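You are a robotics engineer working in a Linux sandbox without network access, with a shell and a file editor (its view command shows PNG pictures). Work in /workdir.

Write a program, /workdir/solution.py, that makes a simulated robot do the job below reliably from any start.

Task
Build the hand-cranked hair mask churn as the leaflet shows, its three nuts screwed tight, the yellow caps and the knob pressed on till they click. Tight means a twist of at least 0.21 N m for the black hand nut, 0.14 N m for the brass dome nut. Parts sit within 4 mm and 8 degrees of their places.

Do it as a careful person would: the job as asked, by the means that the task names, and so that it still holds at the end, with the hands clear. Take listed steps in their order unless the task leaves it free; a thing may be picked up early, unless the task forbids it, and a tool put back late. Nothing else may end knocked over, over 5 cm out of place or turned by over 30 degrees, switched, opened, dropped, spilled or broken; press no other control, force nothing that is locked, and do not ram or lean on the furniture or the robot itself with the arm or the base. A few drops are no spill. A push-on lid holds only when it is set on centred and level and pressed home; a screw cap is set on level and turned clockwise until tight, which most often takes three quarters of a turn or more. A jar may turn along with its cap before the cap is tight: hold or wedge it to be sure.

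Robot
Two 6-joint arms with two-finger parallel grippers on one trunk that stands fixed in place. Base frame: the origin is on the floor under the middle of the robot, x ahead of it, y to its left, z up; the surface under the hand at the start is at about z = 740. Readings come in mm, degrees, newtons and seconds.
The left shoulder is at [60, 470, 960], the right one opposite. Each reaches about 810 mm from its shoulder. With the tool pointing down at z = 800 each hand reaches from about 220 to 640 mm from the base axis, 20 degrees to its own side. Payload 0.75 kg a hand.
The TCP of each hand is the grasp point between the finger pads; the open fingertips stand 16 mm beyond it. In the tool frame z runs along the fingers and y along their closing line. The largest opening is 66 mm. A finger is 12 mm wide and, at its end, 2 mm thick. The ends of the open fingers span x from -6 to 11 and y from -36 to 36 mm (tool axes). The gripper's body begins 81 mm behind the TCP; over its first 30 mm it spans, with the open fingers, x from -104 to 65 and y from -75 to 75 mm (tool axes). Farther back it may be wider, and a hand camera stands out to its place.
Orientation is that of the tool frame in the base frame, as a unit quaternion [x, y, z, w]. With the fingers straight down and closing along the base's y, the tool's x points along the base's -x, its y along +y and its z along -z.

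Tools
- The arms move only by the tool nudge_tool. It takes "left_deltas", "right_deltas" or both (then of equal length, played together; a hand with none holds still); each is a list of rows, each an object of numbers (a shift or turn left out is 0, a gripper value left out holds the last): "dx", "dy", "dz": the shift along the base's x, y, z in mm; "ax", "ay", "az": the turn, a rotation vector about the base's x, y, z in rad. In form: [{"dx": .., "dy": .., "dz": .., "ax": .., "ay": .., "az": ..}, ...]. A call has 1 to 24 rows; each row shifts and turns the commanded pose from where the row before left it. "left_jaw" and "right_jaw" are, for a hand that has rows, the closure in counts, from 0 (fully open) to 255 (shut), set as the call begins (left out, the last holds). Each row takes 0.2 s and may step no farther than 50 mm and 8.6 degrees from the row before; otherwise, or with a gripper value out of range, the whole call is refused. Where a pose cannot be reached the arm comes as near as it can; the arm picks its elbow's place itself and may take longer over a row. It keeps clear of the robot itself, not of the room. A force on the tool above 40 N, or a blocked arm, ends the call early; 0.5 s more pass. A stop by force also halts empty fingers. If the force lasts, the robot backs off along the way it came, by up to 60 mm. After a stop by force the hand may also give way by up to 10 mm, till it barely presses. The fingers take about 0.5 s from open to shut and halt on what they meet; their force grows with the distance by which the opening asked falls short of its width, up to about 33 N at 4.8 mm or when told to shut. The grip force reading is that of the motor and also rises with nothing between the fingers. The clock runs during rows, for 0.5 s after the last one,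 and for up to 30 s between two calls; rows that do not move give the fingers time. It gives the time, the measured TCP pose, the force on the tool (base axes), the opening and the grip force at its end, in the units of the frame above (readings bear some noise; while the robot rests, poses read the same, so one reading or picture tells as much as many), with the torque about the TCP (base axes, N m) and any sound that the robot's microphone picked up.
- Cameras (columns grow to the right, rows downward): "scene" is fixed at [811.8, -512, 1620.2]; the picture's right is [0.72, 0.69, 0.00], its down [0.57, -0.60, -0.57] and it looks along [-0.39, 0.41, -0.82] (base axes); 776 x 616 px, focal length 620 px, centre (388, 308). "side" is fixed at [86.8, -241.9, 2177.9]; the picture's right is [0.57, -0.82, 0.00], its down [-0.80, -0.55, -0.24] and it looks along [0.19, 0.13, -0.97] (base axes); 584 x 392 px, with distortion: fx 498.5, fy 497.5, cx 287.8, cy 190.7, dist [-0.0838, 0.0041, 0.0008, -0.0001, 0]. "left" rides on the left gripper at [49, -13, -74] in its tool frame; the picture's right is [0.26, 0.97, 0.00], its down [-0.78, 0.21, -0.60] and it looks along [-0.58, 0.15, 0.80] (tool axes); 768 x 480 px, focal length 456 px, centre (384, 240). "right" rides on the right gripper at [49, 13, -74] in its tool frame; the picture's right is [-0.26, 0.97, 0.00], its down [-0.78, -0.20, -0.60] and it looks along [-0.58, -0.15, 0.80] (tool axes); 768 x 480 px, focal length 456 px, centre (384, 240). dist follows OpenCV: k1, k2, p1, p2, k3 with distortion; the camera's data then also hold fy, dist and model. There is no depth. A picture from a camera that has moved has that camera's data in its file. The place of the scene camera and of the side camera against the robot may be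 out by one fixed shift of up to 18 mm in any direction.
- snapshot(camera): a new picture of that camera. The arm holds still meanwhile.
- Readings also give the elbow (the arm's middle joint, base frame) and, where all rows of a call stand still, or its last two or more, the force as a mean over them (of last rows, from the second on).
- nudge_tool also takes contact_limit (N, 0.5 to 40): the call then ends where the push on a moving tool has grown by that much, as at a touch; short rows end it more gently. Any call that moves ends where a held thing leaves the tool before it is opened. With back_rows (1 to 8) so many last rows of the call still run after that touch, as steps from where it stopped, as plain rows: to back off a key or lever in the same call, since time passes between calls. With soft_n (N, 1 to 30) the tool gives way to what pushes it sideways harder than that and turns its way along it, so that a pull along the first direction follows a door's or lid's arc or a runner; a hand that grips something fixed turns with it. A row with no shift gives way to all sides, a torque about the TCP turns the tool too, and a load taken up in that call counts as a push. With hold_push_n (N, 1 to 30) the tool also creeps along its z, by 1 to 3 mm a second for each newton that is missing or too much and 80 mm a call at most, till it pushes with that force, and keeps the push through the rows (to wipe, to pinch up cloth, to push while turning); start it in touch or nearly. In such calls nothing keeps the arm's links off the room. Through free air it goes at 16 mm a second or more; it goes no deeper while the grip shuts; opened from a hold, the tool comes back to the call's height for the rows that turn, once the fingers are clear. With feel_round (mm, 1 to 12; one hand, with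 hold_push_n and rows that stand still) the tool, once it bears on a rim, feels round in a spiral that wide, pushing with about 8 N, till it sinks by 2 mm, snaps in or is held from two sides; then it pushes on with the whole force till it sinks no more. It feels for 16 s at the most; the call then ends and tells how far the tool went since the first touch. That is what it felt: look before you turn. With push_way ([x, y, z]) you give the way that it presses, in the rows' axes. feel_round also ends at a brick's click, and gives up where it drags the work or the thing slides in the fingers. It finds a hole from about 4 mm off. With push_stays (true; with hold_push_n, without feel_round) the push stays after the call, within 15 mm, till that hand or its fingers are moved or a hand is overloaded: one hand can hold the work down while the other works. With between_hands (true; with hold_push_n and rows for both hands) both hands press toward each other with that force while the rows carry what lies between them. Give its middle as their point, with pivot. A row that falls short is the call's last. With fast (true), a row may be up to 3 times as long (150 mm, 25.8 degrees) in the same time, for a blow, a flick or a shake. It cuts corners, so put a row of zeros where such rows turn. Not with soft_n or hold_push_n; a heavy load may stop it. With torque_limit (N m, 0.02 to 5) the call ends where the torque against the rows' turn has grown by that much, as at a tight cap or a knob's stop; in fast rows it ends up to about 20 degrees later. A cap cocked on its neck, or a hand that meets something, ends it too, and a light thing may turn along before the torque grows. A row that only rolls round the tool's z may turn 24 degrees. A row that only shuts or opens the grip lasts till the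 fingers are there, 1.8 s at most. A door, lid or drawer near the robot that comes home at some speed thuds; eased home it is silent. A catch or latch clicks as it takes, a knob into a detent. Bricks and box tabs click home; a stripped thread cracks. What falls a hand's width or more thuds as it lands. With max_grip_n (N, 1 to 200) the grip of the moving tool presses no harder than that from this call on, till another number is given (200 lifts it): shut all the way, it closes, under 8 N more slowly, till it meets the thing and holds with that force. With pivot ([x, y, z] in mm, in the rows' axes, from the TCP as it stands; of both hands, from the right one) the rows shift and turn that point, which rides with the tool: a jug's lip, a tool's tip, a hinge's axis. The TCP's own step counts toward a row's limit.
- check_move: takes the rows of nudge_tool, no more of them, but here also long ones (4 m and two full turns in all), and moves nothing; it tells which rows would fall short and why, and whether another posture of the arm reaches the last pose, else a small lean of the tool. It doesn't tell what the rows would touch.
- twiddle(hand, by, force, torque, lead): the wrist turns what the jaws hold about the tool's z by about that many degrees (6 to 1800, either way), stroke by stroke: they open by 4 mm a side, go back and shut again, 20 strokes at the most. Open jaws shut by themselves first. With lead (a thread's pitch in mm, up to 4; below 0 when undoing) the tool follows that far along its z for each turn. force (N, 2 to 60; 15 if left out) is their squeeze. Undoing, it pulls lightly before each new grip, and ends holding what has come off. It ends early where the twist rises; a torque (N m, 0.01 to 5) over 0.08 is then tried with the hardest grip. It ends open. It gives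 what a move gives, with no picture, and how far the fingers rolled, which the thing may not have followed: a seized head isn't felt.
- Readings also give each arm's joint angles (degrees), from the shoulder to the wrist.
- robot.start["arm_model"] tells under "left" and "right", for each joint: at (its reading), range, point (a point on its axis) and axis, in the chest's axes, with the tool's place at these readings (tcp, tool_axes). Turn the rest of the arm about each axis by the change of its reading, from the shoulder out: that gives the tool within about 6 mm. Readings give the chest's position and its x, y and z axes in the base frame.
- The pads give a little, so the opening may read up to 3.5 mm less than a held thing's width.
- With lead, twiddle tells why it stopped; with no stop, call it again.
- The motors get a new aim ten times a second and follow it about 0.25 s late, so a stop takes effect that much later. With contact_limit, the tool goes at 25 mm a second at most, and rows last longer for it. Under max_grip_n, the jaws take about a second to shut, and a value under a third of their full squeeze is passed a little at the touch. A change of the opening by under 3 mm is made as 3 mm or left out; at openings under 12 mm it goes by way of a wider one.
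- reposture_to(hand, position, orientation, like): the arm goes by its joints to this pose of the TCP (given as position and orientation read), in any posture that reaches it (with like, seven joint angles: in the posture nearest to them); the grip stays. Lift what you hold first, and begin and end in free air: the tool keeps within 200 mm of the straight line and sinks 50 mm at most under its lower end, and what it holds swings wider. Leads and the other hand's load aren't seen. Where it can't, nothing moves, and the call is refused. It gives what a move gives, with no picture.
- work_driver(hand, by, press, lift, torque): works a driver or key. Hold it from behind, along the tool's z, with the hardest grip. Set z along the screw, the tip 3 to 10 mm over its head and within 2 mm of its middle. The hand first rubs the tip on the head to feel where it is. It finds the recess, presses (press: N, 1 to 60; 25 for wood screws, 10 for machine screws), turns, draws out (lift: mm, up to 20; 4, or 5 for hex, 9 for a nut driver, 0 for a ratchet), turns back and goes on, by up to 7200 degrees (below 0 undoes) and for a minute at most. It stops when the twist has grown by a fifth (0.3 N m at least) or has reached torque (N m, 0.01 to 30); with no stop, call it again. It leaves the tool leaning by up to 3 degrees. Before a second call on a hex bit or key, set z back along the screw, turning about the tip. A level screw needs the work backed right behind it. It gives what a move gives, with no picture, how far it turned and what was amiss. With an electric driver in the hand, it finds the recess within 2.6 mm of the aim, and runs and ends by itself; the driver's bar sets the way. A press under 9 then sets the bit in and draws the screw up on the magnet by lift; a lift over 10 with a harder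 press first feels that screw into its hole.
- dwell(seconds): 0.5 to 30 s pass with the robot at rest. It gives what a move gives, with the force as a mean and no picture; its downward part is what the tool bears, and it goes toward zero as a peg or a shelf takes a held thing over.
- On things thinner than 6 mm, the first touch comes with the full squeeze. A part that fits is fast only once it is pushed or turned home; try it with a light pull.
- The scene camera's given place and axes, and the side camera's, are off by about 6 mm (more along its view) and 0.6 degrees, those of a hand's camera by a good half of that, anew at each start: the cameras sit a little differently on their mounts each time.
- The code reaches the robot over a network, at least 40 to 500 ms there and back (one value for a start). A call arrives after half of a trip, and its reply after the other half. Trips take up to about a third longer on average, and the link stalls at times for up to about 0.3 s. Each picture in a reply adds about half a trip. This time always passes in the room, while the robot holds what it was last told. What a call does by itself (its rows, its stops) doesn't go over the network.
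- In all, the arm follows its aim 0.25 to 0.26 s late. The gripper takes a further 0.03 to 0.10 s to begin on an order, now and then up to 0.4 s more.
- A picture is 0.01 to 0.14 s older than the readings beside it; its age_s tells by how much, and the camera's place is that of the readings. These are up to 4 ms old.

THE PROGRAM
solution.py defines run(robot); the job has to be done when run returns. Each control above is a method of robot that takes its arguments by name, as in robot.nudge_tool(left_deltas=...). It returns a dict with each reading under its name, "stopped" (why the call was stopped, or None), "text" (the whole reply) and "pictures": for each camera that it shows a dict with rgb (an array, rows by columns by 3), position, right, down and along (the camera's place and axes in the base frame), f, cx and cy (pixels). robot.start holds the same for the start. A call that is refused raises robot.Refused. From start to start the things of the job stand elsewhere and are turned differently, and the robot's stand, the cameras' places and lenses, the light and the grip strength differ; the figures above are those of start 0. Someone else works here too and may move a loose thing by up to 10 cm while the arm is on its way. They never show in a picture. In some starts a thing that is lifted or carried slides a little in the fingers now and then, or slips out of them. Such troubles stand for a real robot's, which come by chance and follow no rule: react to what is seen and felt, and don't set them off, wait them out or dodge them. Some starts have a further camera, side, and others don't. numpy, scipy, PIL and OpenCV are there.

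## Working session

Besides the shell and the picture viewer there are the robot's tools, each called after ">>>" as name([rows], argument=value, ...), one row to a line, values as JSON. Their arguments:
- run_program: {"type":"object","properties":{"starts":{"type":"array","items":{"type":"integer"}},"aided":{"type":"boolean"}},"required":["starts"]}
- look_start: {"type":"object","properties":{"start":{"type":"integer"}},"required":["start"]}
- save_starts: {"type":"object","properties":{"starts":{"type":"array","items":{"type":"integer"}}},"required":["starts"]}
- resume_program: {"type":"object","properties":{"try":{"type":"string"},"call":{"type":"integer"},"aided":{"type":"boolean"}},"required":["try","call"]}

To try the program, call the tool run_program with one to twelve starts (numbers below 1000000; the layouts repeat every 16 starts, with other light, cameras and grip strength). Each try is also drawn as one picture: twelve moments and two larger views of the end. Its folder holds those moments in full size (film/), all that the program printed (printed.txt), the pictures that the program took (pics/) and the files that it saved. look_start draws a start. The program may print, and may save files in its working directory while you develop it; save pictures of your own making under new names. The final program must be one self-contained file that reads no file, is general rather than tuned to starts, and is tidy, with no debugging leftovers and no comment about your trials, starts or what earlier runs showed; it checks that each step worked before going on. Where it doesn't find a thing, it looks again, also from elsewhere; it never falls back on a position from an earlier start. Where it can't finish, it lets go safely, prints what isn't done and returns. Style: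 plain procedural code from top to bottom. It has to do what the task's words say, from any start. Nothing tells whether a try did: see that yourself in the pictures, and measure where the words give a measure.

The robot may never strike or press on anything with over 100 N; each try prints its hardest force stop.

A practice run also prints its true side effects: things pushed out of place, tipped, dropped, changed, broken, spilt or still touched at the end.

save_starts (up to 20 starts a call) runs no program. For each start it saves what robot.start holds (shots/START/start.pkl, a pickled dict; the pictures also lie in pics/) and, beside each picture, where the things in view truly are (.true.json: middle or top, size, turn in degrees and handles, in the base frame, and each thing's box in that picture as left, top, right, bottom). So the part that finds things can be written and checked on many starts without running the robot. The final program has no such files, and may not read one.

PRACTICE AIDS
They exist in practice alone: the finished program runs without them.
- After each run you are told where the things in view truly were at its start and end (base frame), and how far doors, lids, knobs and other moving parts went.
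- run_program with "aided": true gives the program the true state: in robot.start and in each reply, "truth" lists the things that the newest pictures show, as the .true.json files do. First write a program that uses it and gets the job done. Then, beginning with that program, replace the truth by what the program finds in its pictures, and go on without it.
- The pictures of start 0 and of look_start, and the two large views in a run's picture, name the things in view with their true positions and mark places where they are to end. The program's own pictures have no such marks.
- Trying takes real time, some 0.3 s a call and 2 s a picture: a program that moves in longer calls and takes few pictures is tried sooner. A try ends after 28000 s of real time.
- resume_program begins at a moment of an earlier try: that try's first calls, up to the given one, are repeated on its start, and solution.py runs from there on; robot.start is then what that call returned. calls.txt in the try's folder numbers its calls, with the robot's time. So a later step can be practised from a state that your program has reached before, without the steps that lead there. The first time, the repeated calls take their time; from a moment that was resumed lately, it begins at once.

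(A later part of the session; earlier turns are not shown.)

```bash
cd /workdir; cat src/s8_handling.py
```

```text
# ---------------------------------------------------------------- looking round

# Points to look at, for the left hand and mirrored for the right, each with the tool's yaw in degrees.
SURVEY = ((330, 430, 15), (330, 270, 15), (330, 100, 15), (450, 20, -20), (500, 0, 100), (560, 120, 50), (570, 280, 15),
          (570, 440, 15), (440, 360, -50), (430, 230, 110))


def views_of(hand, sights, distance, least=0):
    views = []
    for point, yaw in sights:
        T = sighting(hand, point, yaw, distance, least)
        if T is not None:
            travel(hand, T, jaw=66)
            views.append(look(hand))
    return views


def table_sights(hand, yaw_by=0):
    return [(np.array([x, y * SIDE[hand], MAT]), yaw + yaw_by) for x, y, yaw in SURVEY]


def survey():
    """Looks the table over with both hands, calibrates them and finds the parts."""
    views = []
    for hand in SIDE:
        park(hand)
    for hand in SIDE:
        own = views_of(hand, table_sights(hand), 320)
        park(hand)
        measure_mount(hand, own)
        for view in own:
            aim_view(view)
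            mask_fingers(view, 66)
        measure_cast(hand, own)
        views += own
    things['mat'] = find_mat(views)
    for names in (('base', 'bridge'), ('pot', 'bar', 'big gear', 'sleeve'), ('knob', 'bush', 'cap', 'dome nut', 'nut', 'gear')):
        find_all(views, names)
        calibrate(views, [part for part in things.values() if lean(part['T']) < DEG], (6, 5, 4, 3, 2, 2, 1.5))
    find_all(views, ('crank', 'paddle', 'collar'))
    for hand, arm in arms.items():
        arm['T'] = tool_at(hand, arm['q'])
    for key in [name + ' 2' * k for name, part in KINDS.items() for k in range(part['count'])]:
        if key not in things:
            search(key, things['mat']['T'][:3, 3])
    things['base']['seat'] = np.eye(4)


def rounds_of_views(point):
    """Ever more views: first round a point, then of the whole table, then of the whole table from other sides."""
    ring = [(point + [x, y, 0], yaw) for x, y, yaw in ((0, 0, 15), (-70, 0, 60), (0, 70, -30), (70, 0, 40), (0, -70, 0))]
    views = []
    for sights in ([ring, ring], map(table_sights, SIDE), [table_sights(hand, 35) for hand in SIDE]):
        for hand, own in zip(SIDE, sights):
            views += views_of(hand, [sight for sight in own if sight[0][1] * SIDE[hand] > -110], 290)
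            park(hand)
        yield views


def search(key, near):
    """Finds a loose part anew; one that was placed on the churn and shows nowhere else is taken to be there still."""
    part = dict(KINDS[key.removesuffix(' 2')], fallen=True)
    for views in rounds_of_views(np.r_[near[:2], MAT]):
        found = find(views, part, apart(key))
        if found and found[0]['score'] > .42:
            things[key] = found[0]
            return
    if things.get(key, {}).get('placed'):
        things[key]['lost'] = False
        return
    raise Trouble(f'the {key} is nowhere to be seen')


def search_churn():
    """Finds the base anew, with all that is built on it."""
    T, loose = things['base']['T'], [part for key, part in things.items() if key not in built()]
    for views in rounds_of_views(T[:3, 3]):
        for guess in find(views, KINDS['base'], loose, within=norm(GRID - T[:2, 3]) < 150):
            start = at(*guess['T'][:2, 3], MAT, heading(T) + wrap(heading(guess['T']) - heading(T), np.pi)) @ inverse(T)
            motion, share, _, _ = fit(best_views(views, middle(guess), 4), [things[key] for key in built()], T[:3, 3],
                                      [5, 5, .5, .002, .002, .05], loose, start, (12, *CLOSE))
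            if share > .4:
                move_churn(motion)
                things['base']['lost'] = False
                return
    raise Trouble('the churn is nowhere to be seen')


# ---------------------------------------------------------------- handling

# How far the parts that are free to move in their seats may have shifted and turned there.
PLAY = {'bar': [1.5, 1.5, .1, .003, .003, .04], 'paddle': [1, 1, .1, .012, .012, .05], 'gear': [.7, .7, .1, .01, .01, .07],
        'cap': [.7, .7, .1, .01, .01, .01], 'big gear': [.4, .4, .1, .01, .01, .07], 'crank': [.6, .6, .4, .025, .025, .06],
        'knob': [1.5, 1.5, 1, .03, .03, .01]}
# The crank may have swung round far, and so may the bar about one of its pins.
SWINGS = {'crank': [at(0, 0, 0, a * DEG) for a in range(-36, 37, 6)],
          'bar': [at(0, x * a * DEG, 0, a * DEG) for a in range(-16, 17, 4) for x in (-20, 20)]}


def built():
    return [key for key, part in things.items() if part.get('seat') is not None]


def seated(key, seat):
    """The pose of a part in the middle of a seat, turned as it is. The crank's arm weighs it down to one side."""
    place = things['base']['T'] @ seat
    sag = 0 if key != 'crank' else 3 if 'dome nut' in built() else 7
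    droop = twist(np.array([0, 0, 0, 0, sag * DEG, 0]), np.array([12, 0, 0]))
    return place @ at(0, 0, 0, heading(inverse(place) @ things[key]['T'])) @ droop


def snap(key):
    things[key]['T'] = seated(key, things[key]['seat'])


def move_churn(motion):
    for key, part in things.items():
        if key in built() or part.get('placed'):
            things[key] = moved(part, motion)


def check_churn(view, again=False):
    """Fits the firm parts of the churn, as one, to a view; again means that a view from close by was fitted just before."""
    T = things['base']['T']
    if not again:
        move_churn(at(*T[:2, 3], MAT, heading(T)) @ inverse(T))
    firm = [key for key in built() if things[key]['name'] not in PLAY]
    tries = [([.5, .5, .5, .001, .001, .002], CLOSE[2:])] if again else [([1.5, 1.5, 1.2, .003, .003, .007], CLOSE),
                                                                         ([7, 7, 1.2, .003, .003, .04], (30, 22, 16, 12, *CLOSE))]
    for spread, reaches in tries:
        motion, share, count, _ = fit([view], [things[key] for key in firm], view['tool'][:3, 3], spread,
                                      [part for key, part in things.items() if key not in firm], reaches=reaches)
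        if count > 25 and share > .42:
            move_churn(motion)
            return True
    return False


def need_churn(view):
    if not check_churn(view):
        things['base']['lost'] = True
        raise Trouble('the churn is not where it was')


def check_part(views, key, spread, lifts=(0,), swings=()):
    """Fits one part to close views, also trying it higher up by lifts and moved by swings; tells whether it is about where it was."""
    part, others = things[key], apart(key)
    guesses = [part] + [glide(views, moved(part, at(0, 0, lift)), others, 2 * spread[0])[1] for lift in lifts]
    guesses += [dict(part, T=part['T'] @ swing) for swing in swings]
    fits = [refined(views, guess, others, spread, CLOSE) for guess in guesses]
    best = max(fits, key=lambda guess: guess['share'] + (.07 if swings else .03) * (guess is fits[0]))
    if best['share'] > .35:
        things[key] = best
    return best['share'] > .35


def check_play(view, key):
    """Fits a built part to a view if it is free to move in its seat; tells whether it is there."""
    name = things[key]['name']
    if name == 'crank':
        snap(key)
    return name not in PLAY or check_part([view], key, PLAY[name], swings=SWINGS.get(name, ()))


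def check_ends(key):
    """Looks from close by, and from several sides, which end of a cap-like part has the hole."""
    point, reversal = middle(things[key]), 0
    hand = 'left' if point[1] > 0 else 'right'
    park(other(hand))
    for yaw in (15, 75, -45, 135):
        for view in views_of(hand, [(point, yaw)] if abs(reversal) < .12 else [], 170):
            if check_part([view], key, [3, 3, .7, .05, .05, .05]):
                reversal += wrong_way_round([view], things[key], apart(key))
    things[key] = dict(turned_over(things[key]) if reversal > 0 else things[key], unsure=False)


def check_grip(view):
    """Fits the held part to a view of its hand; it may have slid down between the pads, swung or spun."""
    arm = arms[view['hand']]
    part, own, pads = things[arm['held']], [dict(view, T=arm['mount'])], np.array([3., 0, 10])
    down, axis = -view['tool'][2, :3] * [1, 0, 1], arm['grip'][:3, 2]
    spins = (-.2, -.1, 0, .1, .2) if part['period'] else (0,)
    slight = [(slide, 0, 0) for slide in np.arange(-3, min(25, part['height']), 3)]
    slight += [(slide, swing, spin) for slide in (-2, 3) for swing in np.linspace(-.3, .3, 7) for spin in spins]
    wide = [(0, swing, spin) for swing in np.linspace(-.9, .9, 13) for spin in spins]
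    motion, share, count, _ = fit(own, [dict(part, T=arm['grip'])], pads, [1.5, .5, 1.2, .01, .02, .03], reaches=CLOSE[1:])
    best = share * count / (count + 10), motion @ arm['grip']
    for slips, least in ((slight, .4), (wide, .55)):
        for slide, swing, spin in slips:
            grip = twist(np.r_[slide * down, spin * axis + [0, swing, 0]], pads) @ arm['grip']
            motion, share, count, _ = fit(own, [dict(part, T=grip)], pads, [3, .5, 2.5, .01, .05, .06], reaches=(18, 13, *CLOSE))
            best = max(best, (share * count / (count + 10) - .045 - .004 * abs(slide), motion @ grip), key=lambda guess: guess[0])
        motion, share, _, _ = fit(own, [dict(part, T=best[1])], pads, [1, .5, 1, .01, .015, .02], reaches=CLOSE[2:])
        if share > least:
            arm['grip'] = motion @ best[1]
            break
    part['T'] = view['tool'] @ arm['grip']
    return share > least


def close_in(hand, T, width):
    """Brings the fingers, opened to a width, down round what is to be gripped with the tool at T."""
    if norm((T - arms[hand]['T'])[:3, 3]) > 12:
        travel(hand, shifted(T, UP * 22), jaw=width)
    line_up(hand, shifted(T, UP * 9), -UP, np.zeros(3), 1.8, 1)
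    nudge(hand, UP * (T[2, 3] - arms[hand]['T'][2, 3]), pace=4)


def pick(key, hand, grasp):
    arm, part = arms[hand], things[key]
    park(other(hand))
    failed_grips.append(part['T'] @ grasp)
    travel(hand, vantage(hand, part['T'] @ grasp, middle(part), part['size']), jaw=66)
    give = .01 + .04 * (lean(part['T']) > DEG)
    view = look(hand)
    part['lost'] = True
    if not check_part([view], key, [3, 3, .7, give, give, .05]):
        raise Trouble(f'the {key} is not where it was')
    if wrong_way_round([view], things[key], apart(key)) > .08:
        things[key] = dict(turned_over(things[key]), lost=False)
        raise Trouble(f'the {key} lies the other way round')
    close_in(hand, things[key]['T'] @ grasp, opening(part['name']))
    set_jaw(hand, 0, max_grip_n=200)
    if abs(arm['width'] + 1 - HOLDS[part['name']][0][4]) > 3.2:
        raise Trouble(f'the {key} is not between the fingers')
    grip = inverse(arm['T']) @ things[key]['T']
    arm.update(held=key, grip=shifted(grip, [0, -apply(grip, grasp[:3, 3])[1], 0]))
    things[key].update(lost=False, home=things[key]['T'])
    failed_grips.pop()
    nudge(hand, UP * 40, pace=8)


def approach(goal):
    """The side from which a part comes to a goal: along its own axis if that is upright, else from above."""
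    return goal[:3, 2] if lean(goal) < 20 * DEG else UP


def height(hand, goal):
    """How far the held part is above a goal."""
    return (held_pose(hand) - goal)[:3, 3] @ approach(goal)


def fitting_points(part):
    """The points of a part that have to meet their goal."""
    return np.array([(-105, 0, 0), (105, 0, 0)] if part['name'] == 'bridge' else [(0, 0, 0)])


def aside(hand, goal):
    points = fitting_points(things[arms[hand]['held']])
    return norm(np.cross(apply(held_pose(hand), points) - apply(goal, points), approach(goal))).max()


def lower(hand, goal, level):
    """Lowers the held part to a level above its goal, step by step while it follows; tells whether it got there."""
    start = arms[hand]['T']
    top = aimed = height(hand, goal)
    while (before := height(hand, goal)) > level + 1.5 and aside(hand, goal) < 6:
        aimed = min(aimed - 2.5, max(level, before - 10))
        go(hand, shifted(start, approach(goal) * (aimed - top)), pace=3.5, rest=1, touching=True)
        if height(hand, goal) > max(aimed + (5 if arms[hand]['force'][2] > 4 else 9), before - 1.5):
            break
    return height(hand, goal) < level + 2.5 and aside(hand, goal) < 6


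def hover(hand, goal, level):
    """Lines the held part up at a level above its goal."""
    grip = arms[hand]['grip']
    points = apply(grip, fitting_points(things[arms[hand]['held']]))
    line_up(hand, shifted(goal, level * approach(goal)) @ inverse(grip), -approach(goal), points, .9, 2)


def let_go(hand):
    """Eases the push off and opens the fingers a little."""
    arm = arms[hand]
    nudge(hand, np.zeros(3))
    for _ in range(5):
        if arm['force'][2] > 6:
            send({hand: [row([0, 0, (arm['force'][2] - 3) / 2.2])]})
    key, arm['held'] = arm['held'], None
    things[key]['T'] = held_pose(hand)
    set_jaw(hand, opening(things[key]['name']))


def free_spots(part, R, hands):
    """The pose, turned by R, in which a part is best set down, handy for some hands and with room round it; none if there is no room."""
    H = heights([other for other in things.values() if other is not part])
    level = (H == floor(MAP)) & on_table(MAP)
    room = np.maximum(*(cv2.distanceTransform(np.uint8(level & (H == z)), cv2.DIST_L2, 3) for z in (MAT, TABLE))) * MAP_CELL
    roomy = room > norm((part['skin'] - part['middle']) @ R[:2].T).max() + 5
    if part['name'] == 'bridge' or not roomy.any():
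        return []
    around = cv2.distanceTransform(np.uint8(H <= MAT + 1), cv2.DIST_L2, 3) * MAP_CELL
    remote = np.max([norm(MAP - SHOULDER[hand][:2]) for hand in hands], 0)
    cost = (np.maximum(np.abs(remote - 420), 40) + np.maximum(310 - MAP[..., 0], 0) - 1.5 * np.minimum(around, 45) +
            .05 * norm(MAP - middle(part)[:2]) + (H == TABLE) * (15 if R[2, 2] > .5 else 150))
    return [settled(part, R, MAP[roomy][cost[roomy].argmin()])['T']]


def set_down(hand, goal):
    """Stands the held part on the table."""
    key = arms[hand]['held']
    travel(hand, shifted(goal, 25 * UP) @ inverse(arms[hand]['grip']))
    check_grip(look(hand))
    hover(hand, goal, 9)
    lower(hand, goal, -1)
    let_go(hand)
    things[key] = settled(things[key], goal[:3, :3], middle(things[key]))


def plan_topple(key):
    """The cost, hand and grasp that best take a part that leans on its edge by its faces, and a pose from which it falls flat."""
    part, best = things[key], (np.inf, None, None, None)
    slope = rot_z(np.arctan2(*part['T'][2, 1::-1]))
    rise = part['skin'] @ slope[:, 0]
    R = slope @ rot_z(np.repeat(np.arange(-45, 46, 15), 2) * DEG) @ rot_y(-90 * DEG) @ rot_z(np.tile([90, -90], 7) * DEG)
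    G = pose(R, part['skin'][rise > rise.max() - 2].mean(0) - (8 + np.ptp(rise) / 8) * slope[:, 0] - R @ [3, 0, 15])
    tipped = part['T'][:3, :3] @ slope @ rot_y(lean(part['T']) - 45 * DEG) @ slope.T
    H, points = grown(heights(apart(key)), 4), np.vstack([BODY, *finger_corners(CLAW, 30)])
    for hand in SIDE:
        spots = [spot for yaw in range(0, 360, 45) for spot in free_spots(part, rot_z(yaw * DEG) @ tipped, [hand])]
        spots = spots or [settled(part, tipped, middle(part))['T']]
        poses = np.array([part['T'], *(shifted(spot, 10 * UP) for spot in spots)])
        T = np.array([poses[:, None] @ G @ at(0, 0, -back) for back in (0, 45)])
        costs = np.where(headroom(H, T, points) > 0, strain(hand, T), np.inf).max(0)
        for goal, total in zip(poses[1:], costs[0] + costs[1:]):
            best = min(best, (total.min(), hand, G[total.argmin()], goal), key=lambda plan: plan[0])
    return best


def topple(key):
    """Lays a part that leans on its edge flat."""
    cost, hand, grasp, goal = plan_topple(key)
    if cost < np.inf:
        T = things[key]['T'] @ grasp
        park(other(hand))
        travel(hand, T @ at(0, 0, -45), jaw=30)
        things[key]['lost'] = True
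        go(hand, T, pace=8, rest=1)
        set_jaw(hand, 0, max_grip_n=200)
        arms[hand].update(held=key, grip=inverse(grasp))
        nudge(hand, UP * 40, pace=8)
        travel(hand, shifted(goal, 20 * UP) @ grasp)
        go(hand, goal @ grasp, pace=8, rest=1)
        arms[hand]['held'], things[key]['T'] = None, goal
        set_jaw(hand, 30)
        go(hand, goal @ grasp @ at(0, 0, -45), pace=8)


def halts(part, T):
    """The poses in which a part that lies at T may be laid down on its way: upright, or on its side if it is not upright yet.

    The bridge can only be turned round on its ribs.
    """
    if part['name'] == 'bridge':
        return [turned(T, 180)[1:]]
    ways = [rot_z(yaw * DEG) for yaw in range(0, part['period'] or 90, 90)]
    if lean(T) > 40 * DEG and 90 in part['rests']:
        ways += [rot_z(yaw * DEG) @ rot_y(90 * DEG) @ rot_z(45 * DEG) for yaw in range(0, 360, 90)]
    return [turned(spot, part['period'])
            for hands in (SIDE, ['left' if T[1, 3] > 0 else 'right']) for R in ways for spot in free_spots(part, R, hands)]


def plan_fetch(key, start, goals, rise, tilts, most=2):
    """The cheapest way to take a part from start to one of some goals, with at most so many halts: its cost and its legs."""
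    direct = plan_grip(key, start, goals, rise, tilts)
    best = direct[0], [direct]
    if most and direct[0] > 6:
        firsts = sorted((plan_grip(key, start, halt, 30) for halt in halts(things[key], start)), key=lambda leg: leg[0])
        for further in range(most):
            for first in firsts:
                if first[0] + 4 + 12 * further < best[0]:
                    cost, legs = plan_fetch(key, first[3], goals, rise, tilts, further)
                    best = min(best, (first[0] + 3 + cost, [first, *legs]), key=lambda plan: plan[0])
    return best
```

```bash
cd /workdir; cat src/sa_steps.py src/sb_main.py
```

```text
# ---------------------------------------------------------------- building

# The leaflet's steps: the kind of part, its seat on the base (x, y, z, yaw in degrees), the kind of part that it goes on,
# and how far above its seat it meets that.
STEPS = (('pot', (25, 0, 18, 0), 'base', 5), ('bar', (25, 0, 21.7, 0), 'base', 66),
         ('paddle', (5, 0, 34, 0), 'bar', 28), ('paddle', (45, 0, 34, 0), 'bar', 28),
         ('sleeve', (-105, 0, 18, 0), 'base', 102), ('sleeve', (105, 0, 18, 0), 'base', 102),
         ('bridge', (0, 0, 100, 0), 'base', 37),
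         ('nut', (105, 0, 108, 0), 'base', 12), ('nut', (-105, 0, 108, 0), 'base', 12),
         ('collar', (-45, 0, 108, 0), 'base', 63), ('bush', (5, 0, 101.5, 0), 'paddle', 33), ('bush', (45, 0, 101.5, 0), 'paddle', 33),
         ('gear', (5, 0, 116, 90), 'paddle', 21), ('gear', (45, 0, 116, 0), 'paddle', 21),
         ('cap', (5, 0, 129, 0), 'paddle', 8), ('cap', (45, 0, 129, 0), 'paddle', 8),
         ('big gear', (-45, 0, 116, 0), 'base', 55), ('crank', (-45, 0, 150, 90), 'big gear', 21),
         ('dome nut', (-45, 0, 162, 0), 'base', 9), ('knob', (-45, 45, 159, 0), 'crank', 17))
# How far above their seats squares or teeth meet, and the steps in degrees by which the part is turned there till it drops in.
TURNS = {'gear': (13, 6), 'big gear': (12, 4), 'crank': (10, 4)}
# The twist to which nuts are tightened, how far above their seats their threads begin, and how far the wrist swings to either side.
TIGHT, THREAD, SWING = {'nut': .3, 'dome nut': .22}, 7, 150 * DEG
# The light grip with which nuts are run down, and the twist at which they count as snug.
RUNNING = {'nut': (12, .12), 'dome nut': (19, .1)}


def nearest_built(name, seat):
    return min((key for key in built() if things[key]['name'] == name), key=lambda key: norm((things[key]['seat'] - seat)[:3, 3]))


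def goal_on(host, seat):
    """Where a seat is, going by where the part is that carries it."""
    return things[host]['T'] @ inverse(things[host]['seat']) @ seat


def plan_step(name, seat, rise):
    """The cheapest way to bring a loose part of a kind to a seat: its cost, its legs and the part's key."""
    goals = turned(things['base']['T'] @ seat, KINDS[name]['period'])
    tilts = np.zeros(1) if name in TIGHT else np.arange(-50, 51, 5)
    plans = [(*plan_fetch(key, part['T'], goals, rise, tilts), key) for key, part in things.items()
             if part['name'] == name and key not in built()]
    return min(plans, key=lambda plan: plan[0])


def bring_within_reach(name, seat, rise):
    """Slides the base towards one arm where that makes a step much easier; gives the plan for the step."""
    start, plan, gain = things['base']['T'], plan_step(name, seat, rise), 1.5 if name in TIGHT else 4.5
    best = plan[0] - gain, None
    for hand in SIDE if max(leg[0] for leg in plan[1]) > gain + 1 else ():
        site = base_site([seat[:3, 3] + 10 * UP], [hand])
        if norm(apply(site, STUD_TOPS) - apply(start, STUD_TOPS)).max() > 8 and (cost := plan_slide(site)[0]) < best[0]:
            move_churn(site @ inverse(start))
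            best = min(best, (cost + plan_step(name, seat, rise)[0], site), key=lambda way: way[0])
            move_churn(start @ inverse(site))
    if best[1] is None:
        return plan
    slide_base(best[1])
    return plan_step(name, seat, rise)


def centre_base():
    """Slides the base to where both arms reach it best."""
    points = [AXLE_TOP, *STUD_TOPS]
    site, now = base_site(points, SIDE), stretch(things['base']['T'], points, SIDE)
    if now > 575 and stretch(site, points, SIDE) < now - 4:
        slide_base(site)


def fetch(name, seat, rise):
    """Takes up a loose part of a kind; gives the hand, and the seat turned as the part is to come on it."""
    for key in [key for key, part in things.items() if part['name'] == name and part.get('unsure')]:
        check_ends(key)
    cost, legs, key = bring_within_reach(name, seat, rise)
    if cost == np.inf:
        if things[key]['falls'] and lean(things[key]['T']) > 60 * DEG:
            topple(key)
        raise Trouble(f'no hand can bring the {key} to its place as it lies')
    for leg in legs:
        _, hand, grasp, goal = leg
        pick(key, hand, grasp)
        if leg is not legs[-1]:
            set_down(hand, goal)
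    return hand, inverse(things['base']['T']) @ goal


def watch(hand):
    """Lets the free hand look at the churn and the held part, and takes the churn to lie against that part as it shows."""
    key, helper = arms[hand]['held'], other(hand)
    stud = max(apply(things['base']['T'], STUD_TOPS), key=lambda point: point[1] * SIDE[helper])
    for view in views_of(helper, [(stud, 80)], 210, 25):
        if check_churn(view):
            seen = refined([view], things[key], apart(key), [3, 3, 3, .02, .02, .02], CLOSE)
            if seen['share'] > .4:
                move_churn(things[key]['T'] @ inverse(seen['T']))


def aim(hand, host, seat, entry):
    """Looks at the host and the held part, and lines that up just above where they meet; gives the goal."""
    arm, goal = arms[hand], goal_on(host, seat)
    blind = arm['held'] == 'bridge'
    if not blind:
        for view in close_views(hand, goal @ at(0, 0, entry + 20) @ inverse(arm['grip']), apply(goal, [0, 0, entry]), 15):
            check_grip(view)
            if check_churn(view) and check_play(view, host):
                break
        else:
            need_churn(view)
            raise Trouble(f'the {host} is not in its place')
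    for again in range(5):
        above = goal_on(host, seat) @ at(0, 0, entry + 24) @ inverse(arm['grip'])
        if outreach(hand, above) > REACH + 16:
            raise Trouble(f'the {arm["held"]} has swung too far in the fingers')
        if not again:
            travel(hand, above)
        hover(hand, goal_on(host, seat), entry + 8)
        view = look(hand)
        if not check_grip(view):
            raise Trouble(f'it is unclear how the {arm["held"]} lies in the fingers')
        if blind:
            watch(hand)
        else:
            check_churn(view, again=True)
        goal = goal_on(host, seat)
        if aside(hand, goal) < .9 and height(hand, goal) > entry + 2 and lean(inverse(goal) @ held_pose(hand)) < 1.5 * DEG:
            break
    return goal


def shift_to(hand, goal, within):
    """Draws the held part, with what it sits on, close to a goal; tells whether it followed."""
    T, beyond = goal @ inverse(arms[hand]['grip']), np.zeros(3)
    for _ in range(4):
        if aside(hand, goal) > within:
            go(hand, shifted(T, beyond), rest=1, touching=True)
            beyond += np.clip((T - arms[hand]['T'])[:3, 3], -2.5, 2.5)
    return aside(hand, goal) < within + 1.3


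def rub(hand, goal, rim):
    """Lowers the held part past the level of a rim while the waist and the wrist, which stick least, lead it round in circles."""
    t = np.linspace(0, 1, 24)[:, None]
    line = pose(goal[:3, :3], apply(goal, UP * ((1 - t) * max(height(hand, goal), rim) + t * (rim - 4))))
    circles = np.sqrt(4 * t * (1 - t)) * np.cos(t * [25, 0, 0, 0, 25, 17] - [0, 0, 0, 0, np.pi / 2, 0]) * [.2, 0, 0, 0, .5, .5] * DEG
    follow({hand: joints_for(hand, line @ inverse(arms[hand]['grip'])) + circles}, touching=True)


def enter(hand, goal, rim, level):
    """Lowers the held part past a rim to a level, and rubs it round if it stays on that rim; tells whether it got there."""
    if not lower(hand, goal, level):
        rub(hand, goal, rim)
    return lower(hand, goal, level)


def dip(hand, goal, rim):
    """Takes the bar past the pot's rim with one end first and draws that end to the wall, which leaves the other the most room."""
    side = np.sign((SHOULDER[hand] - goal[:3, 3]) @ goal[:3, 0])
    for outwards, level, slope in ((-4, 7, 9), (-4, -7, 9), (2.5, -7, 9), (2, -11, 0)):
        tilt = twist(np.array([0, 0, 0, 0, side * slope * DEG, 0]), np.array([48 * side, 0, 0]))
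        go(hand, goal @ at(side * outwards, 0, rim + level) @ tilt @ inverse(arms[hand]['grip']), pace=3.5, rest=1, touching=True)


def mesh(hand, goal, place):
    """Lowers a part with a square or teeth, turning it to and fro till it drops in, and then turns it as its place is turned."""
    arm = arms[hand]
    level, step = TURNS[things[arm['held']]['name']]
    lower(hand, goal, level + 3)
    if arm['held'] != 'big gear':
        enter(hand, goal, level, level - 6)
    for count in (1, -1, 2, -2, 3, -3, 0):
        if lower(hand, goal, level - 6):
            break
        nudge(hand, UP * 4)
        go(hand, goal @ at(0, 0, level - 1, count * step * DEG) @ inverse(arm['grip']), touching=True)
    if not lower(hand, goal, level - 6) or not lower(hand, goal, .5):
        return False
    turn_to(hand, place)
    return True


def turn_to(hand, place):
    """Turns the held part about its axis, with the gears that it drives, as its place is turned."""
    askew = wrap(heading(place) - heading(held_pose(hand)))
    if abs(askew) > 3 * DEG:
        go(hand, held_pose(hand) @ at(0, 0, 0, askew) @ inverse(arms[hand]['grip']), touching=True)


def press(hand):
    """Presses the held part home; tells whether it clicked."""
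    T = arms[hand]['T']
    sounds.clear()
    for force in (24, 33, 48, 62):
        bear(hand, T, force)
        if any('snap' in sound or 'click' in sound for sound in sounds):
            return True
    return False


def seat_bridge(hand, goal):
    """Brings the bridge, which is over the paddles, onto both studs and presses it down, since it jams there when tilted."""
    lower(hand, goal, 25)
    rub(hand, goal, 20)
    lower(hand, goal, .5)
    if height(hand, goal) < 8:
        bear(hand, arms[hand]['T'], 24)
    return height(hand, goal) < 2


def settle(hand, goal, seat, entry):
    """Brings the held part from above its goal into its seat, a nut onto its thread; tells whether it got there."""
    name, place = things[arms[hand]['held']]['name'], things['base']['T'] @ seat
    end = THREAD if name in TIGHT else .5
    if name == 'bar':
        dip(hand, goal, entry)
    if not enter(hand, goal, entry, max(entry - 6, end)):
        return False
    if name in TURNS:
        return mesh(hand, goal, place)
    if name == 'bridge':
        return seat_bridge(hand, goal)
    if name == 'bush':
        lower(hand, place, 9.5)
        shift_to(hand, place @ at(0, 0, 9.5), .9)
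        return enter(hand, place, 6.5, end)
    if not lower(hand, goal, end) or name in ('cap', 'knob') and not press(hand):
        return False
    if name == 'paddle':
        return shift_to(hand, place @ at(0, 0, 1.5), 1.1)
    if name in ('bar', 'knob'):
        shift_to(hand, place @ at(0, 0, -1.5 if name == 'knob' else 1.5), 1.1)
    if name in TIGHT:
        bear(hand, arms[hand]['T'], 3)
        roll(hand, SWING, torque_limit=.15)
    return True


def clearance(key, seat):
    """How far a part is above a seat."""
    return (inverse(things['base']['T'] @ seat) @ things[key]['T'])[2, 3]


def over_nut(hand, key):
    """The upright pose in which a hand, with its wrist swung back, grips a nut."""
    T = pose(DOWN, things[key]['T'][:3, 3] + 20 * UP)
    return T @ at(0, 0, 0, -SWING - joints_for(hand, T)[5])


def tighten(hand, key, seat):
    """Turns a nut that sits on its thread with a light grip, stroke by stroke, till it is snug, and then tight with a hard grip."""
    arm, name = arms[hand], things[key]['name']
    width, snug, tight = HOLDS[name][0][4] + 9, False, False
    for _ in range(24):
        things[key]['T'] = seated(key, seat) @ at(0, 0, np.clip(clearance(key, seat), 0, THREAD + 1))
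        if norm((over_nut(hand, key) - arm['T'])[:3, 3] / [3.5, 3.5, 10]) > 1:
            travel(hand, shifted(over_nut(hand, key), UP * 22), jaw=width)
        roll(hand, -SWING)
        view = look(hand)
        need_churn(view)
        if not check_part([view], key, [1, 1, 1.5, .005, .005, .15], (0, -2.5, 2.5)):
            things[key]['lost'] = True
            raise Trouble(f'the {key} is not on its thread')
        miss = (over_nut(hand, key) - arm['T'])[:3, 3]
        if norm(miss[:2]) > 2.2 or abs(miss[2]) > 2.7 or lean(arm['T']) < 178 * DEG:
            close_in(hand, over_nut(hand, key), width)
        set_jaw(hand, 0, max_grip_n=200 if snug else RUNNING[name][0])
        if snug:
            tight = arm['width'] > width - 12 and not roll(hand, arm['q'][5] + 35 * DEG, pace=1.5, torque_limit=TIGHT[name])
        nearly = clearance(key, seat) < .5
        snug = not snug and not roll(hand, 0 if nearly else SWING, pace=10 if nearly else 16, torque_limit=RUNNING[name][1])
        set_jaw(hand, width)
        if tight:
            return
    raise Trouble(f'the {key} does not get tight')


def steep(hand, point):
    """A hand's pose, turned about a point if need be so that its camera looks well down."""
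    T = arms[hand]['T']
    sight = (T @ arms[hand]['mount'])[:3, 2]
    return twist(np.r_[0, 0, 0, unit(np.cross(UP, sight)) * max(np.arccos(-sight[2]) - 62 * DEG, 0)], point) @ T


def shows_well(view, key):
    """Tells whether a part fits a view closely and other parts leave a good deal of it in sight."""
    part = things[key]
    return part['share'] > .45 and len(outline(view, part, apart(key))['uv']) > .4 * len(outline(view, part)['uv'])


def verify(hand, key, seat):
    """Looks, from several sides if need be, whether a part that was let go sits in its seat, and enters it as built."""
    things[key]['T'], seen = seated(key, seat), None
    point, name = middle(things[key]), things[key]['name']
    for view in close_views(hand, steep(hand, point), point, min(things[key]['size'], 40)):
        things[key]['seat'] = seat
        check_churn(view)
        if check_part([view], key, [2, 2, 1.5, .015, .015, .06], (0, -2.5, 3, 6)) and shows_well(view, key):
            seen = things[key]['T']
            off = inverse(seated(key, seat)) @ seen
            if off[2, 3] < 3 and norm(off[:2, 3]) < 4 and lean(off) < 6 * DEG:
                snap(key)
                for movable in {key, 'crank'} & {*built()}:
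                    check_play(view, movable)
                return
        things[key].update(T=seated(key, seat), seat=None)
    things[key]['lost'] = seen is None
    if seen is not None:
        things[key].update(T=seen, placed=things[key]['placed'] if name in TIGHT else None)
    raise Trouble(f'the {key} does not sit in its place')


def fouls(hand, goal):
    """Tells whether the fingers would meet something before the held part, as it now lies in them, is at a goal."""
    arm = arms[hand]
    return headroom(heights(apart(arm['held'])), goal @ inverse(arm['grip']), np.vstack(finger_corners(CLAW, arm['width']))) < -4


def put_on(name, seat, host, entry):
    """Fetches a part and leaves it in its seat; gives the hand, the part's key and the seat turned as the part is."""
    hand, seat = fetch(name, seat, entry + 25)
    key = arms[hand]['held']
    for x, y in ((0, 0), (0, 0), (1.2, 0), (-1.2, 0), (0, 1.2), (0, -1.2)):
        goal = aim(hand, host, seat @ at(x, y, 0), entry) @ at(-x, -y, 0)
        if settle(hand, goal, seat, entry):
            let_go(hand)
            return hand, key, seat
        nudge(hand, UP * (entry + 15 - height(hand, goal)), pace=8)
        if fouls(hand, goal):
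            break
    raise Trouble(f'the {key} does not go into its place')


def install(name, place, host_name, entry):
    """Does one step of the leaflet; a part that was placed in an earlier attempt is only tightened and looked at."""
    seat = at(*place[:3], place[3] * DEG)
    host = nearest_built(host_name, seat)
    started = [part['placed'] for key, part in things.items() if part.get('placed') and key not in built()]
    hand, key, seat = started[0] if started else put_on(name, seat, host, entry)
    things[key]['placed'] = hand, key, seat
    park(other(hand))
    if name in TIGHT:
        tighten(hand, key, seat)
    verify(hand, key, seat)
    if name == 'bush':
        snap(host)


def plan_halt(hand):
    """A free place on the table where a hand can lay down what it holds, or else the place that it came from."""
    arm = arms[hand]
    part = things[arm['held']]
    upright = [turned(spot, 0) for spot in free_spots(part, np.eye(3), [hand])]
    goals = upright if lean(held_pose(hand)) < 40 * DEG else halts(part, held_pose(hand))
    goals = np.vstack([*goals, [part['home']]])
    costs = grip_costs(hand, goals @ inverse(arm['grip']), dict(part, T=goals[0]), apart(arm['held']), 30)
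    return goals[np.r_[costs[:-1], 100].argmin()]


def free_hands(anywhere=False):
    """Stands what is held on the table, or with anywhere on what lies right beneath it, and takes both hands clear."""
    for hand, arm in arms.items():
        if arm['held'] and anywhere:
            lower(hand, shifted(held_pose(hand), UP * (TABLE - held_pose(hand)[2, 3])), 0)
            let_go(hand)
        elif arm['held']:
            set_down(hand, plan_halt(hand))
        elif arm['width'] < 60:
            set_jaw(hand, min(arm['width'] + 14, 66))
        park(hand)


def recover():
    """Frees both hands, and finds anew what is not known to be where it was."""
    if things.get('base', {}).get('lost'):
        search_churn()
    free_hands()
    for key in [key for key, part in things.items() if part.get('lost')]:
        search(key, middle(things[key]))
# ---------------------------------------------------------------- the job

ATTEMPTS = 6


def persist(action, *arguments):
    """Tries an action again, after putting things right, when it does not work out."""
    for attempt in range(ATTEMPTS):
        try:
            if attempt:
                recover()
            return action(*arguments)
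        except Exception as trouble:
            print(f'Trouble: {trouble}.')
            reason = trouble
    raise reason


def run(robot):
    global link
    link = robot
    start_arms()
    left = list(STEPS)
    try:
        persist(survey)
        persist(centre_base)
        while left:
            persist(install, *left[0])
            del left[0]
    except Exception as trouble:
        print(f'Giving up, since {trouble}. Not built on: {", ".join(step[0] for step in left)}.')
    for attempt in range(4):
        try:
            free_hands(anywhere=attempt > 1)
            break
        except Exception as trouble:
            print(f'Trouble: {trouble}.')
    if not left:
        print('The churn is built.')
```

```bash
cd /workdir; cat /tmp/d0.txt; cat dev/t_dry.py; cat dev/x29.py; cat dev/x20.py; cat dev/b.sh; cat build.py
```

```text
# whole flow with a perfect mock robot and perfect sight: reports planning dead ends, reach and hand collisions
from lib import *
import time, traceback
OUT=[]; N=dict(rows=0,calls=0,strokes=0); WARN={}
def warn(text,value):
    key=(text,traceback.extract_stack()[-3].name+'<'+'<'.join(f.name for f in traceback.extract_stack()[-4:-7:-1])); WARN[key]=min(WARN.get(key,1e9),value)
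def setq(h,q): arms[h].update(q=np.array(q),T=tool_at(h,q))
def follow_(paths,pace=30.,rest=0,touching=False,may_stop=False,jaw=None,**o):
    N['calls']+=1
    for h,path in paths.items():
        rows,_=rows_along(h,path,pace); N['rows']+=len(rows)+rest
        if jaw is not None: arms[h]['width']=jaw
        qs=np.vstack([np.linspace(a,b,int(np.abs(b-a).max()/DEG/2)+2) for a,b in zip([arms[h]['q'],*path],path)]); T=np.array([tool_at(h,q) for q in qs])
        if len(paths)==1:
            H=heights(apart(arms[h]['held'])); r=headroom(H,T,BODY).min()
            if r<3: warn('body',r)
            r=headroom(H,T,np.vstack(finger_corners(CLAW,arms[h]['width']))).min()
            if r<-1 and not arms[h]['held']: warn('claw',r)
            o=arms[other(h)]; d=norm(T[:,None,:3,3]-T[:,None,:3,2]*np.array([0,80,160])[:,None]-apply(o['T'],[0,0,-80])).min()
            if d<130: warn('hands',d)
        if qs[:,2].min()<12.5*DEG: warn('reach',qs[:,2].min()/DEG)
        if qs[:,4].min()<8*DEG: warn('wrist',qs[:,4].min()/DEG)
        if np.abs(qs[:,3]).max()>130*DEG or np.abs(qs[:,5]).max()>175*DEG: warn('roll',-np.abs(qs[:,[3,5]]).max()/DEG)
        setq(h,path[-1])
    return True
def nearest(h):
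    p=apply(arms[h]['T'],[0,0,10]); return min((q for k,q in things.items() if k!='mat'),key=lambda q:norm(apply(q['T'],q['skin'])-p).min()-3*(q['name']=='base'))
def set_jaw_(h,w,**o): N['calls']+=1; arms[h]['width']=w if w else WIDTH[0]
def send_(rows,jaw=None,**o):
    for h in rows: arms[h]['width']=28 if any(norm(middle(things[k])-arms[h]['T'][:3,3])<25 for k in ('nut','nut 2')) else 7
    return True
def roll_(h,to,pace=23,torque_limit=None):
    q=arms[h]['q'].copy(); q[5]=to; setq(h,q)
    if torque_limit in (.12,.1): N['strokes']+=1; return N['strokes']%2
    return torque_limit in (None,.15)
def grip_(v):
    a=arms[v['hand']]; things[a['held']]['T']=a['T']@a['grip']; return True
def part_(views,key,*a,**k):
    things[key]['share']=1
    if things[key].get('placed'): things[key]['T']=seated(key,things[key]['placed'][2])
    return True
WIDTH=[0]; _pick=pick; _slide=slide_base
def pick_(key,hand,grasp):
    WIDTH[0]=HOLDS[things[key]['name']][0][4]-1; OUT.append(f"{key[:3]}:{hand[0].upper()}{np.degrees(np.arctan2(-grasp[2,0],-grasp[2,2])):.0f}"); _pick(key,hand,grasp)
def slide_(goal): OUT.append(f"[{goal[0,3]:.0f},{goal[1,3]:.0f},{np.degrees(heading(goal)):.0f}]"); _slide(goal)
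C.follow,C.set_jaw,C.send,C.roll,C.check_grip,C.check_part,C.pick,C.slide_base=follow_,set_jaw_,send_,roll_,grip_,part_,pick_,slide_
C.look=lambda h:dict(hand=h); C.check_churn=lambda *a,**k:True; C.press=lambda h:True; C.refined=lambda *a:dict(share=0); C.bear=lambda *a:0
C.shows_well=lambda *a:not chance(.1)
C.search=lambda key,near:things[key].update(lost=False)
def pr(s):
    if sys.exc_info()[0] is not Trouble: traceback.print_exc()
    OUT.append("!!"+s+"@"+"<".join(f.name for f in traceback.extract_tb(sys.exc_info()[2])[:0:-1]))
    if os.environ.get("STOP"): pickle.dump((dict(things),{h:dict(a) for h,a in arms.items()},LASTARGS),open(f"/tmp/stop_{i}.pkl","wb")); raise KeyboardInterrupt
C.print=pr
RNG=np.random.default_rng(int(os.environ.get('FAULT',0)))
def chance(p): return bool(os.environ.get('FAULT')) and RNG.random()<p
C.wrong_way_round=lambda *a:np.float64(-.07)
if os.environ.get('FAULT'):
    _lower=C.lower
    C.lower=lambda h,g,l:(_lower(h,g,l+6) and False) if chance(.25) else _lower(h,g,l)
    C.check_part=lambda *a,**k:np.bool_(not chance(.06) and part_(*a,**k))
    C.check_churn=lambda *a,**k:not chance(.02)
    C.search_churn=lambda:things['base'].update(lost=False)
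    C.check_grip=lambda v:np.bool_(grip_(v) and not chance(.03))
    C.press=lambda h:not chance(.3)
    import atexit
    HIT=set()
    def tracer(f,e,a):
        if f.f_code.co_filename.endswith('churn.py') and f.f_code.co_firstlineno>1000:
            def local(f,e,a): HIT.add(f.f_lineno); return local
            return local
    sys.settrace(tracer); atexit.register(lambda:pickle.dump(HIT,open(f"/tmp/hit_{os.environ['FAULT']}.pkl",'wb')))
LASTARGS={}
def keep(name):
    f=getattr(C,name)
    def g(*a,**k): LASTARGS[name]=a; return f(*a,**k)
    setattr(C,name,g)
keep("vantage"); keep("clearest_way")
def shake(seed):
    rng=np.random.default_rng(seed); notes=[]
    for k,p in list(things.items()):
        if k in('mat','base','bridge') or rng.random()>.3: continue
        for _ in range(200):
            tilt=rng.choice(p['rests']) if rng.random()<.5 else (90 if k=='knob' else 0)
            if tilt==54: tilt=0
            R=rot_z(rng.uniform(0,6.3))@rot_y(tilt*DEG)@rot_z(45*DEG*(tilt==90)); xy=middle(p)[:2]+rng.uniform(-70,70,2)
            q=settled(p,R,xy); W=apply(q['T'],q['skin']); H=grown(heights(apart(k)),8)
            if on_table(W).all() and (H[cells(W)]<=MAT+1).all() and np.ptp(floor(W))==0: things[k]=q; notes.append(f'{k}/{tilt}'); break
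    return notes
for i in sys.argv[1:]:
    r=surveys()[int(i)%16]; load_found(r); notes=shake(int(i)) if int(i)>=16 else []; things['base']['seat']=np.eye(4); [p.update(unsure=np.bool_(True)) for p in things.values() if p['name'] in CAPS]; OUT.clear(); WARN.clear(); N.update(rows=0,calls=0); t0=time.time(); failed_grips.clear()
    for h in SIDE: arms[h].update(force=np.zeros(3),held=None,width=66); setq(h,joints_for(h,PARK[h]))
    try:
        persist(centre_base)
        for s in STEPS:
            persist(install,*s)
            for (a,b),v in WARN.items(): OUT.append(f'<<{a} {v:.0f} {b}>>')
            WARN.clear()
        free_hands()
    except (Trouble,KeyboardInterrupt) as t: OUT.append("GAVE UP")
    print(i,start_of(r)%16,notes,round(time.time()-t0),N,' '.join(OUT),flush=True)
_print = print
def print(*a, **k):
    if 'file' in k: return _print(*a, **k)
    import sys, traceback
    if sys.exc_info()[0] not in (None, Trouble): log('PRINT BUG', traceback.format_exc())
    if not isinstance(a[0], int): log('PRINT', *a); a = (CALLS[0], *a)
    _print(*a)
def upset(key, tilt, spin, lift):
    part = things[key]; best = (np.inf,)
    G, own = grasps(part['name'], np.arange(-70, 71, 5))
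    goals = np.array([shifted(spot, lift * UP) for yaw in range(0, 360, 30) for spot in free_spots(part, rot_z(yaw * DEG) @ rot_y(tilt * DEG) @ rot_z(spin * DEG), ['left' if part['T'][1, 3] > 0 else 'right'])])
    H = grown(heights(apart(key)), 4); points = np.vstack([BODY, *finger_corners(CLAW, opening(part['name']))])
    for hand in SIDE:
        c = grip_costs(hand, part['T'] @ G, part, apart(key), 50); able = np.flatnonzero(np.isfinite(c))
        for goal in goals if len(able) else ():
            T = goal @ G[able]; t = c[able] + strain(hand, T) + strain(hand, shifted(T, 30 * UP)); ok = np.flatnonzero(np.isfinite(t))
            if len(ok):
                t[ok] += np.where(np.minimum(headroom(H, T[ok], points), headroom(grown(H, 8), T[ok] @ at(0, 0, -45), points)) > 2, 0, np.inf)
                best = min(best, (t.min(), hand, G[able[t.argmin()]], goal), key=lambda p: p[0])
    say('upset', key, best[0])
    if best[0] == np.inf: return
    _, hand, grasp, goal = best
    pick(key, hand, grasp); travel(hand, shifted(goal, 20 * UP) @ grasp); go(hand, goal @ grasp, pace=8, rest=1)
    arms[hand]['held'] = None; things[key].update(T=goal, lost=True); set_jaw(hand, opening(part['name']) + 8); go(hand, goal @ grasp @ at(0, 0, -45), pace=8)
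def right(key):
    for n in range(3):
        recover()
        if lean(things[key]['T']) < 20 * DEG: say('UPRIGHT', key); return
        say('topple', key, plan_topple(key)[:2]); topple(key)
def _a(_, r, hand, goal, rim): log('dip', off(hand, goal), arms[hand]['force'])
wrap_fn('dip', _a)
def run(r):
    global link
    import os, traceback
    link = Counted(r); start_arms(); persist(survey); persist(centre_base); persist(install, *STEPS[0])
    name, place, host, entry = STEPS[1]
    try:
        hand, seat = fetch(name, at(*place[:3], 0), entry + 25)
        for x, y in ((0, 0), (2.2, 0), (-2.2, 0), (0, 2.5), (0, 0)):
            goal = aim(hand, 'base', seat @ at(x, y, 0), entry)
            say('SETTLE', x, y, settle(hand, goal, seat, entry), off(hand, goal))
            nudge(hand, UP * (entry + 15 - height(hand, goal)), pace=8)
        recover()
    except Exception: say(traceback.format_exc()); recover()
    for job in (('gear', 90, 18, .5), ('nut', 90, 22, .5)) if int(os.getcwd().split('start')[1]) % 2 else (('big gear', 102, 12, 15),):
        try: upset(*job); right(job[0])
        except Exception: say(traceback.format_exc()); recover()
    free_hands()
_run, _print = run, print
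def print(*a, **k):
    if 'file' in k: return _print(*a, **k)
    import sys, traceback
    if sys.exc_info()[0] not in (None, Trouble): log('PRINT BUG', traceback.format_exc()); _print('BUG', traceback.format_exc())
    if not isinstance(a[0], int): log('PRINT', *a); a = (CALLS[0], *a)
    _print(*a)
def _a(_, r): log({k: round(float(p.get('score', 0)), 2) for k, p in things.items()}); TAG[0] = ''; _pickle.dump(state(), open('state_survey.pkl', 'wb'))
wrap_fn('survey', _a, lambda: TAG.__setitem__(0, 'survey'))
def _a(_, r, *s): log('DONE', STEPS.index(s), s[0], f"t={LAST.get('clock', 0):.0f}", _time.strftime('%H:%M')); _pickle.dump(state(), open(f'state_{STEPS.index(s)}.pkl', 'wb'))
wrap_fn('install', _a)
def run(r):
    _run(Counted(r))
#!/bin/sh
# usage: dev/b.sh main.py  -> dev build
cd /workdir && python3 build.py dev/hook.py dev/hook1.py dev/hook2.py "$@" && python3 -c "import solution; print('ok', solution.run)"
# usage: build.py [experiment file]  -> solution.py ; always writes dev/churn.py (library only)
import sys,glob
src='\n\n'.join(open(f).read() for f in sorted(glob.glob('/workdir/src/s*.py')))
open('/workdir/dev/churn.py','w').write(src)
if len(sys.argv)>1:
    extra=''.join('\n\n'+open(f).read() for f in sys.argv[1:] if f!='final')
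    open('/workdir/solution.py','w').write(src+extra)
```

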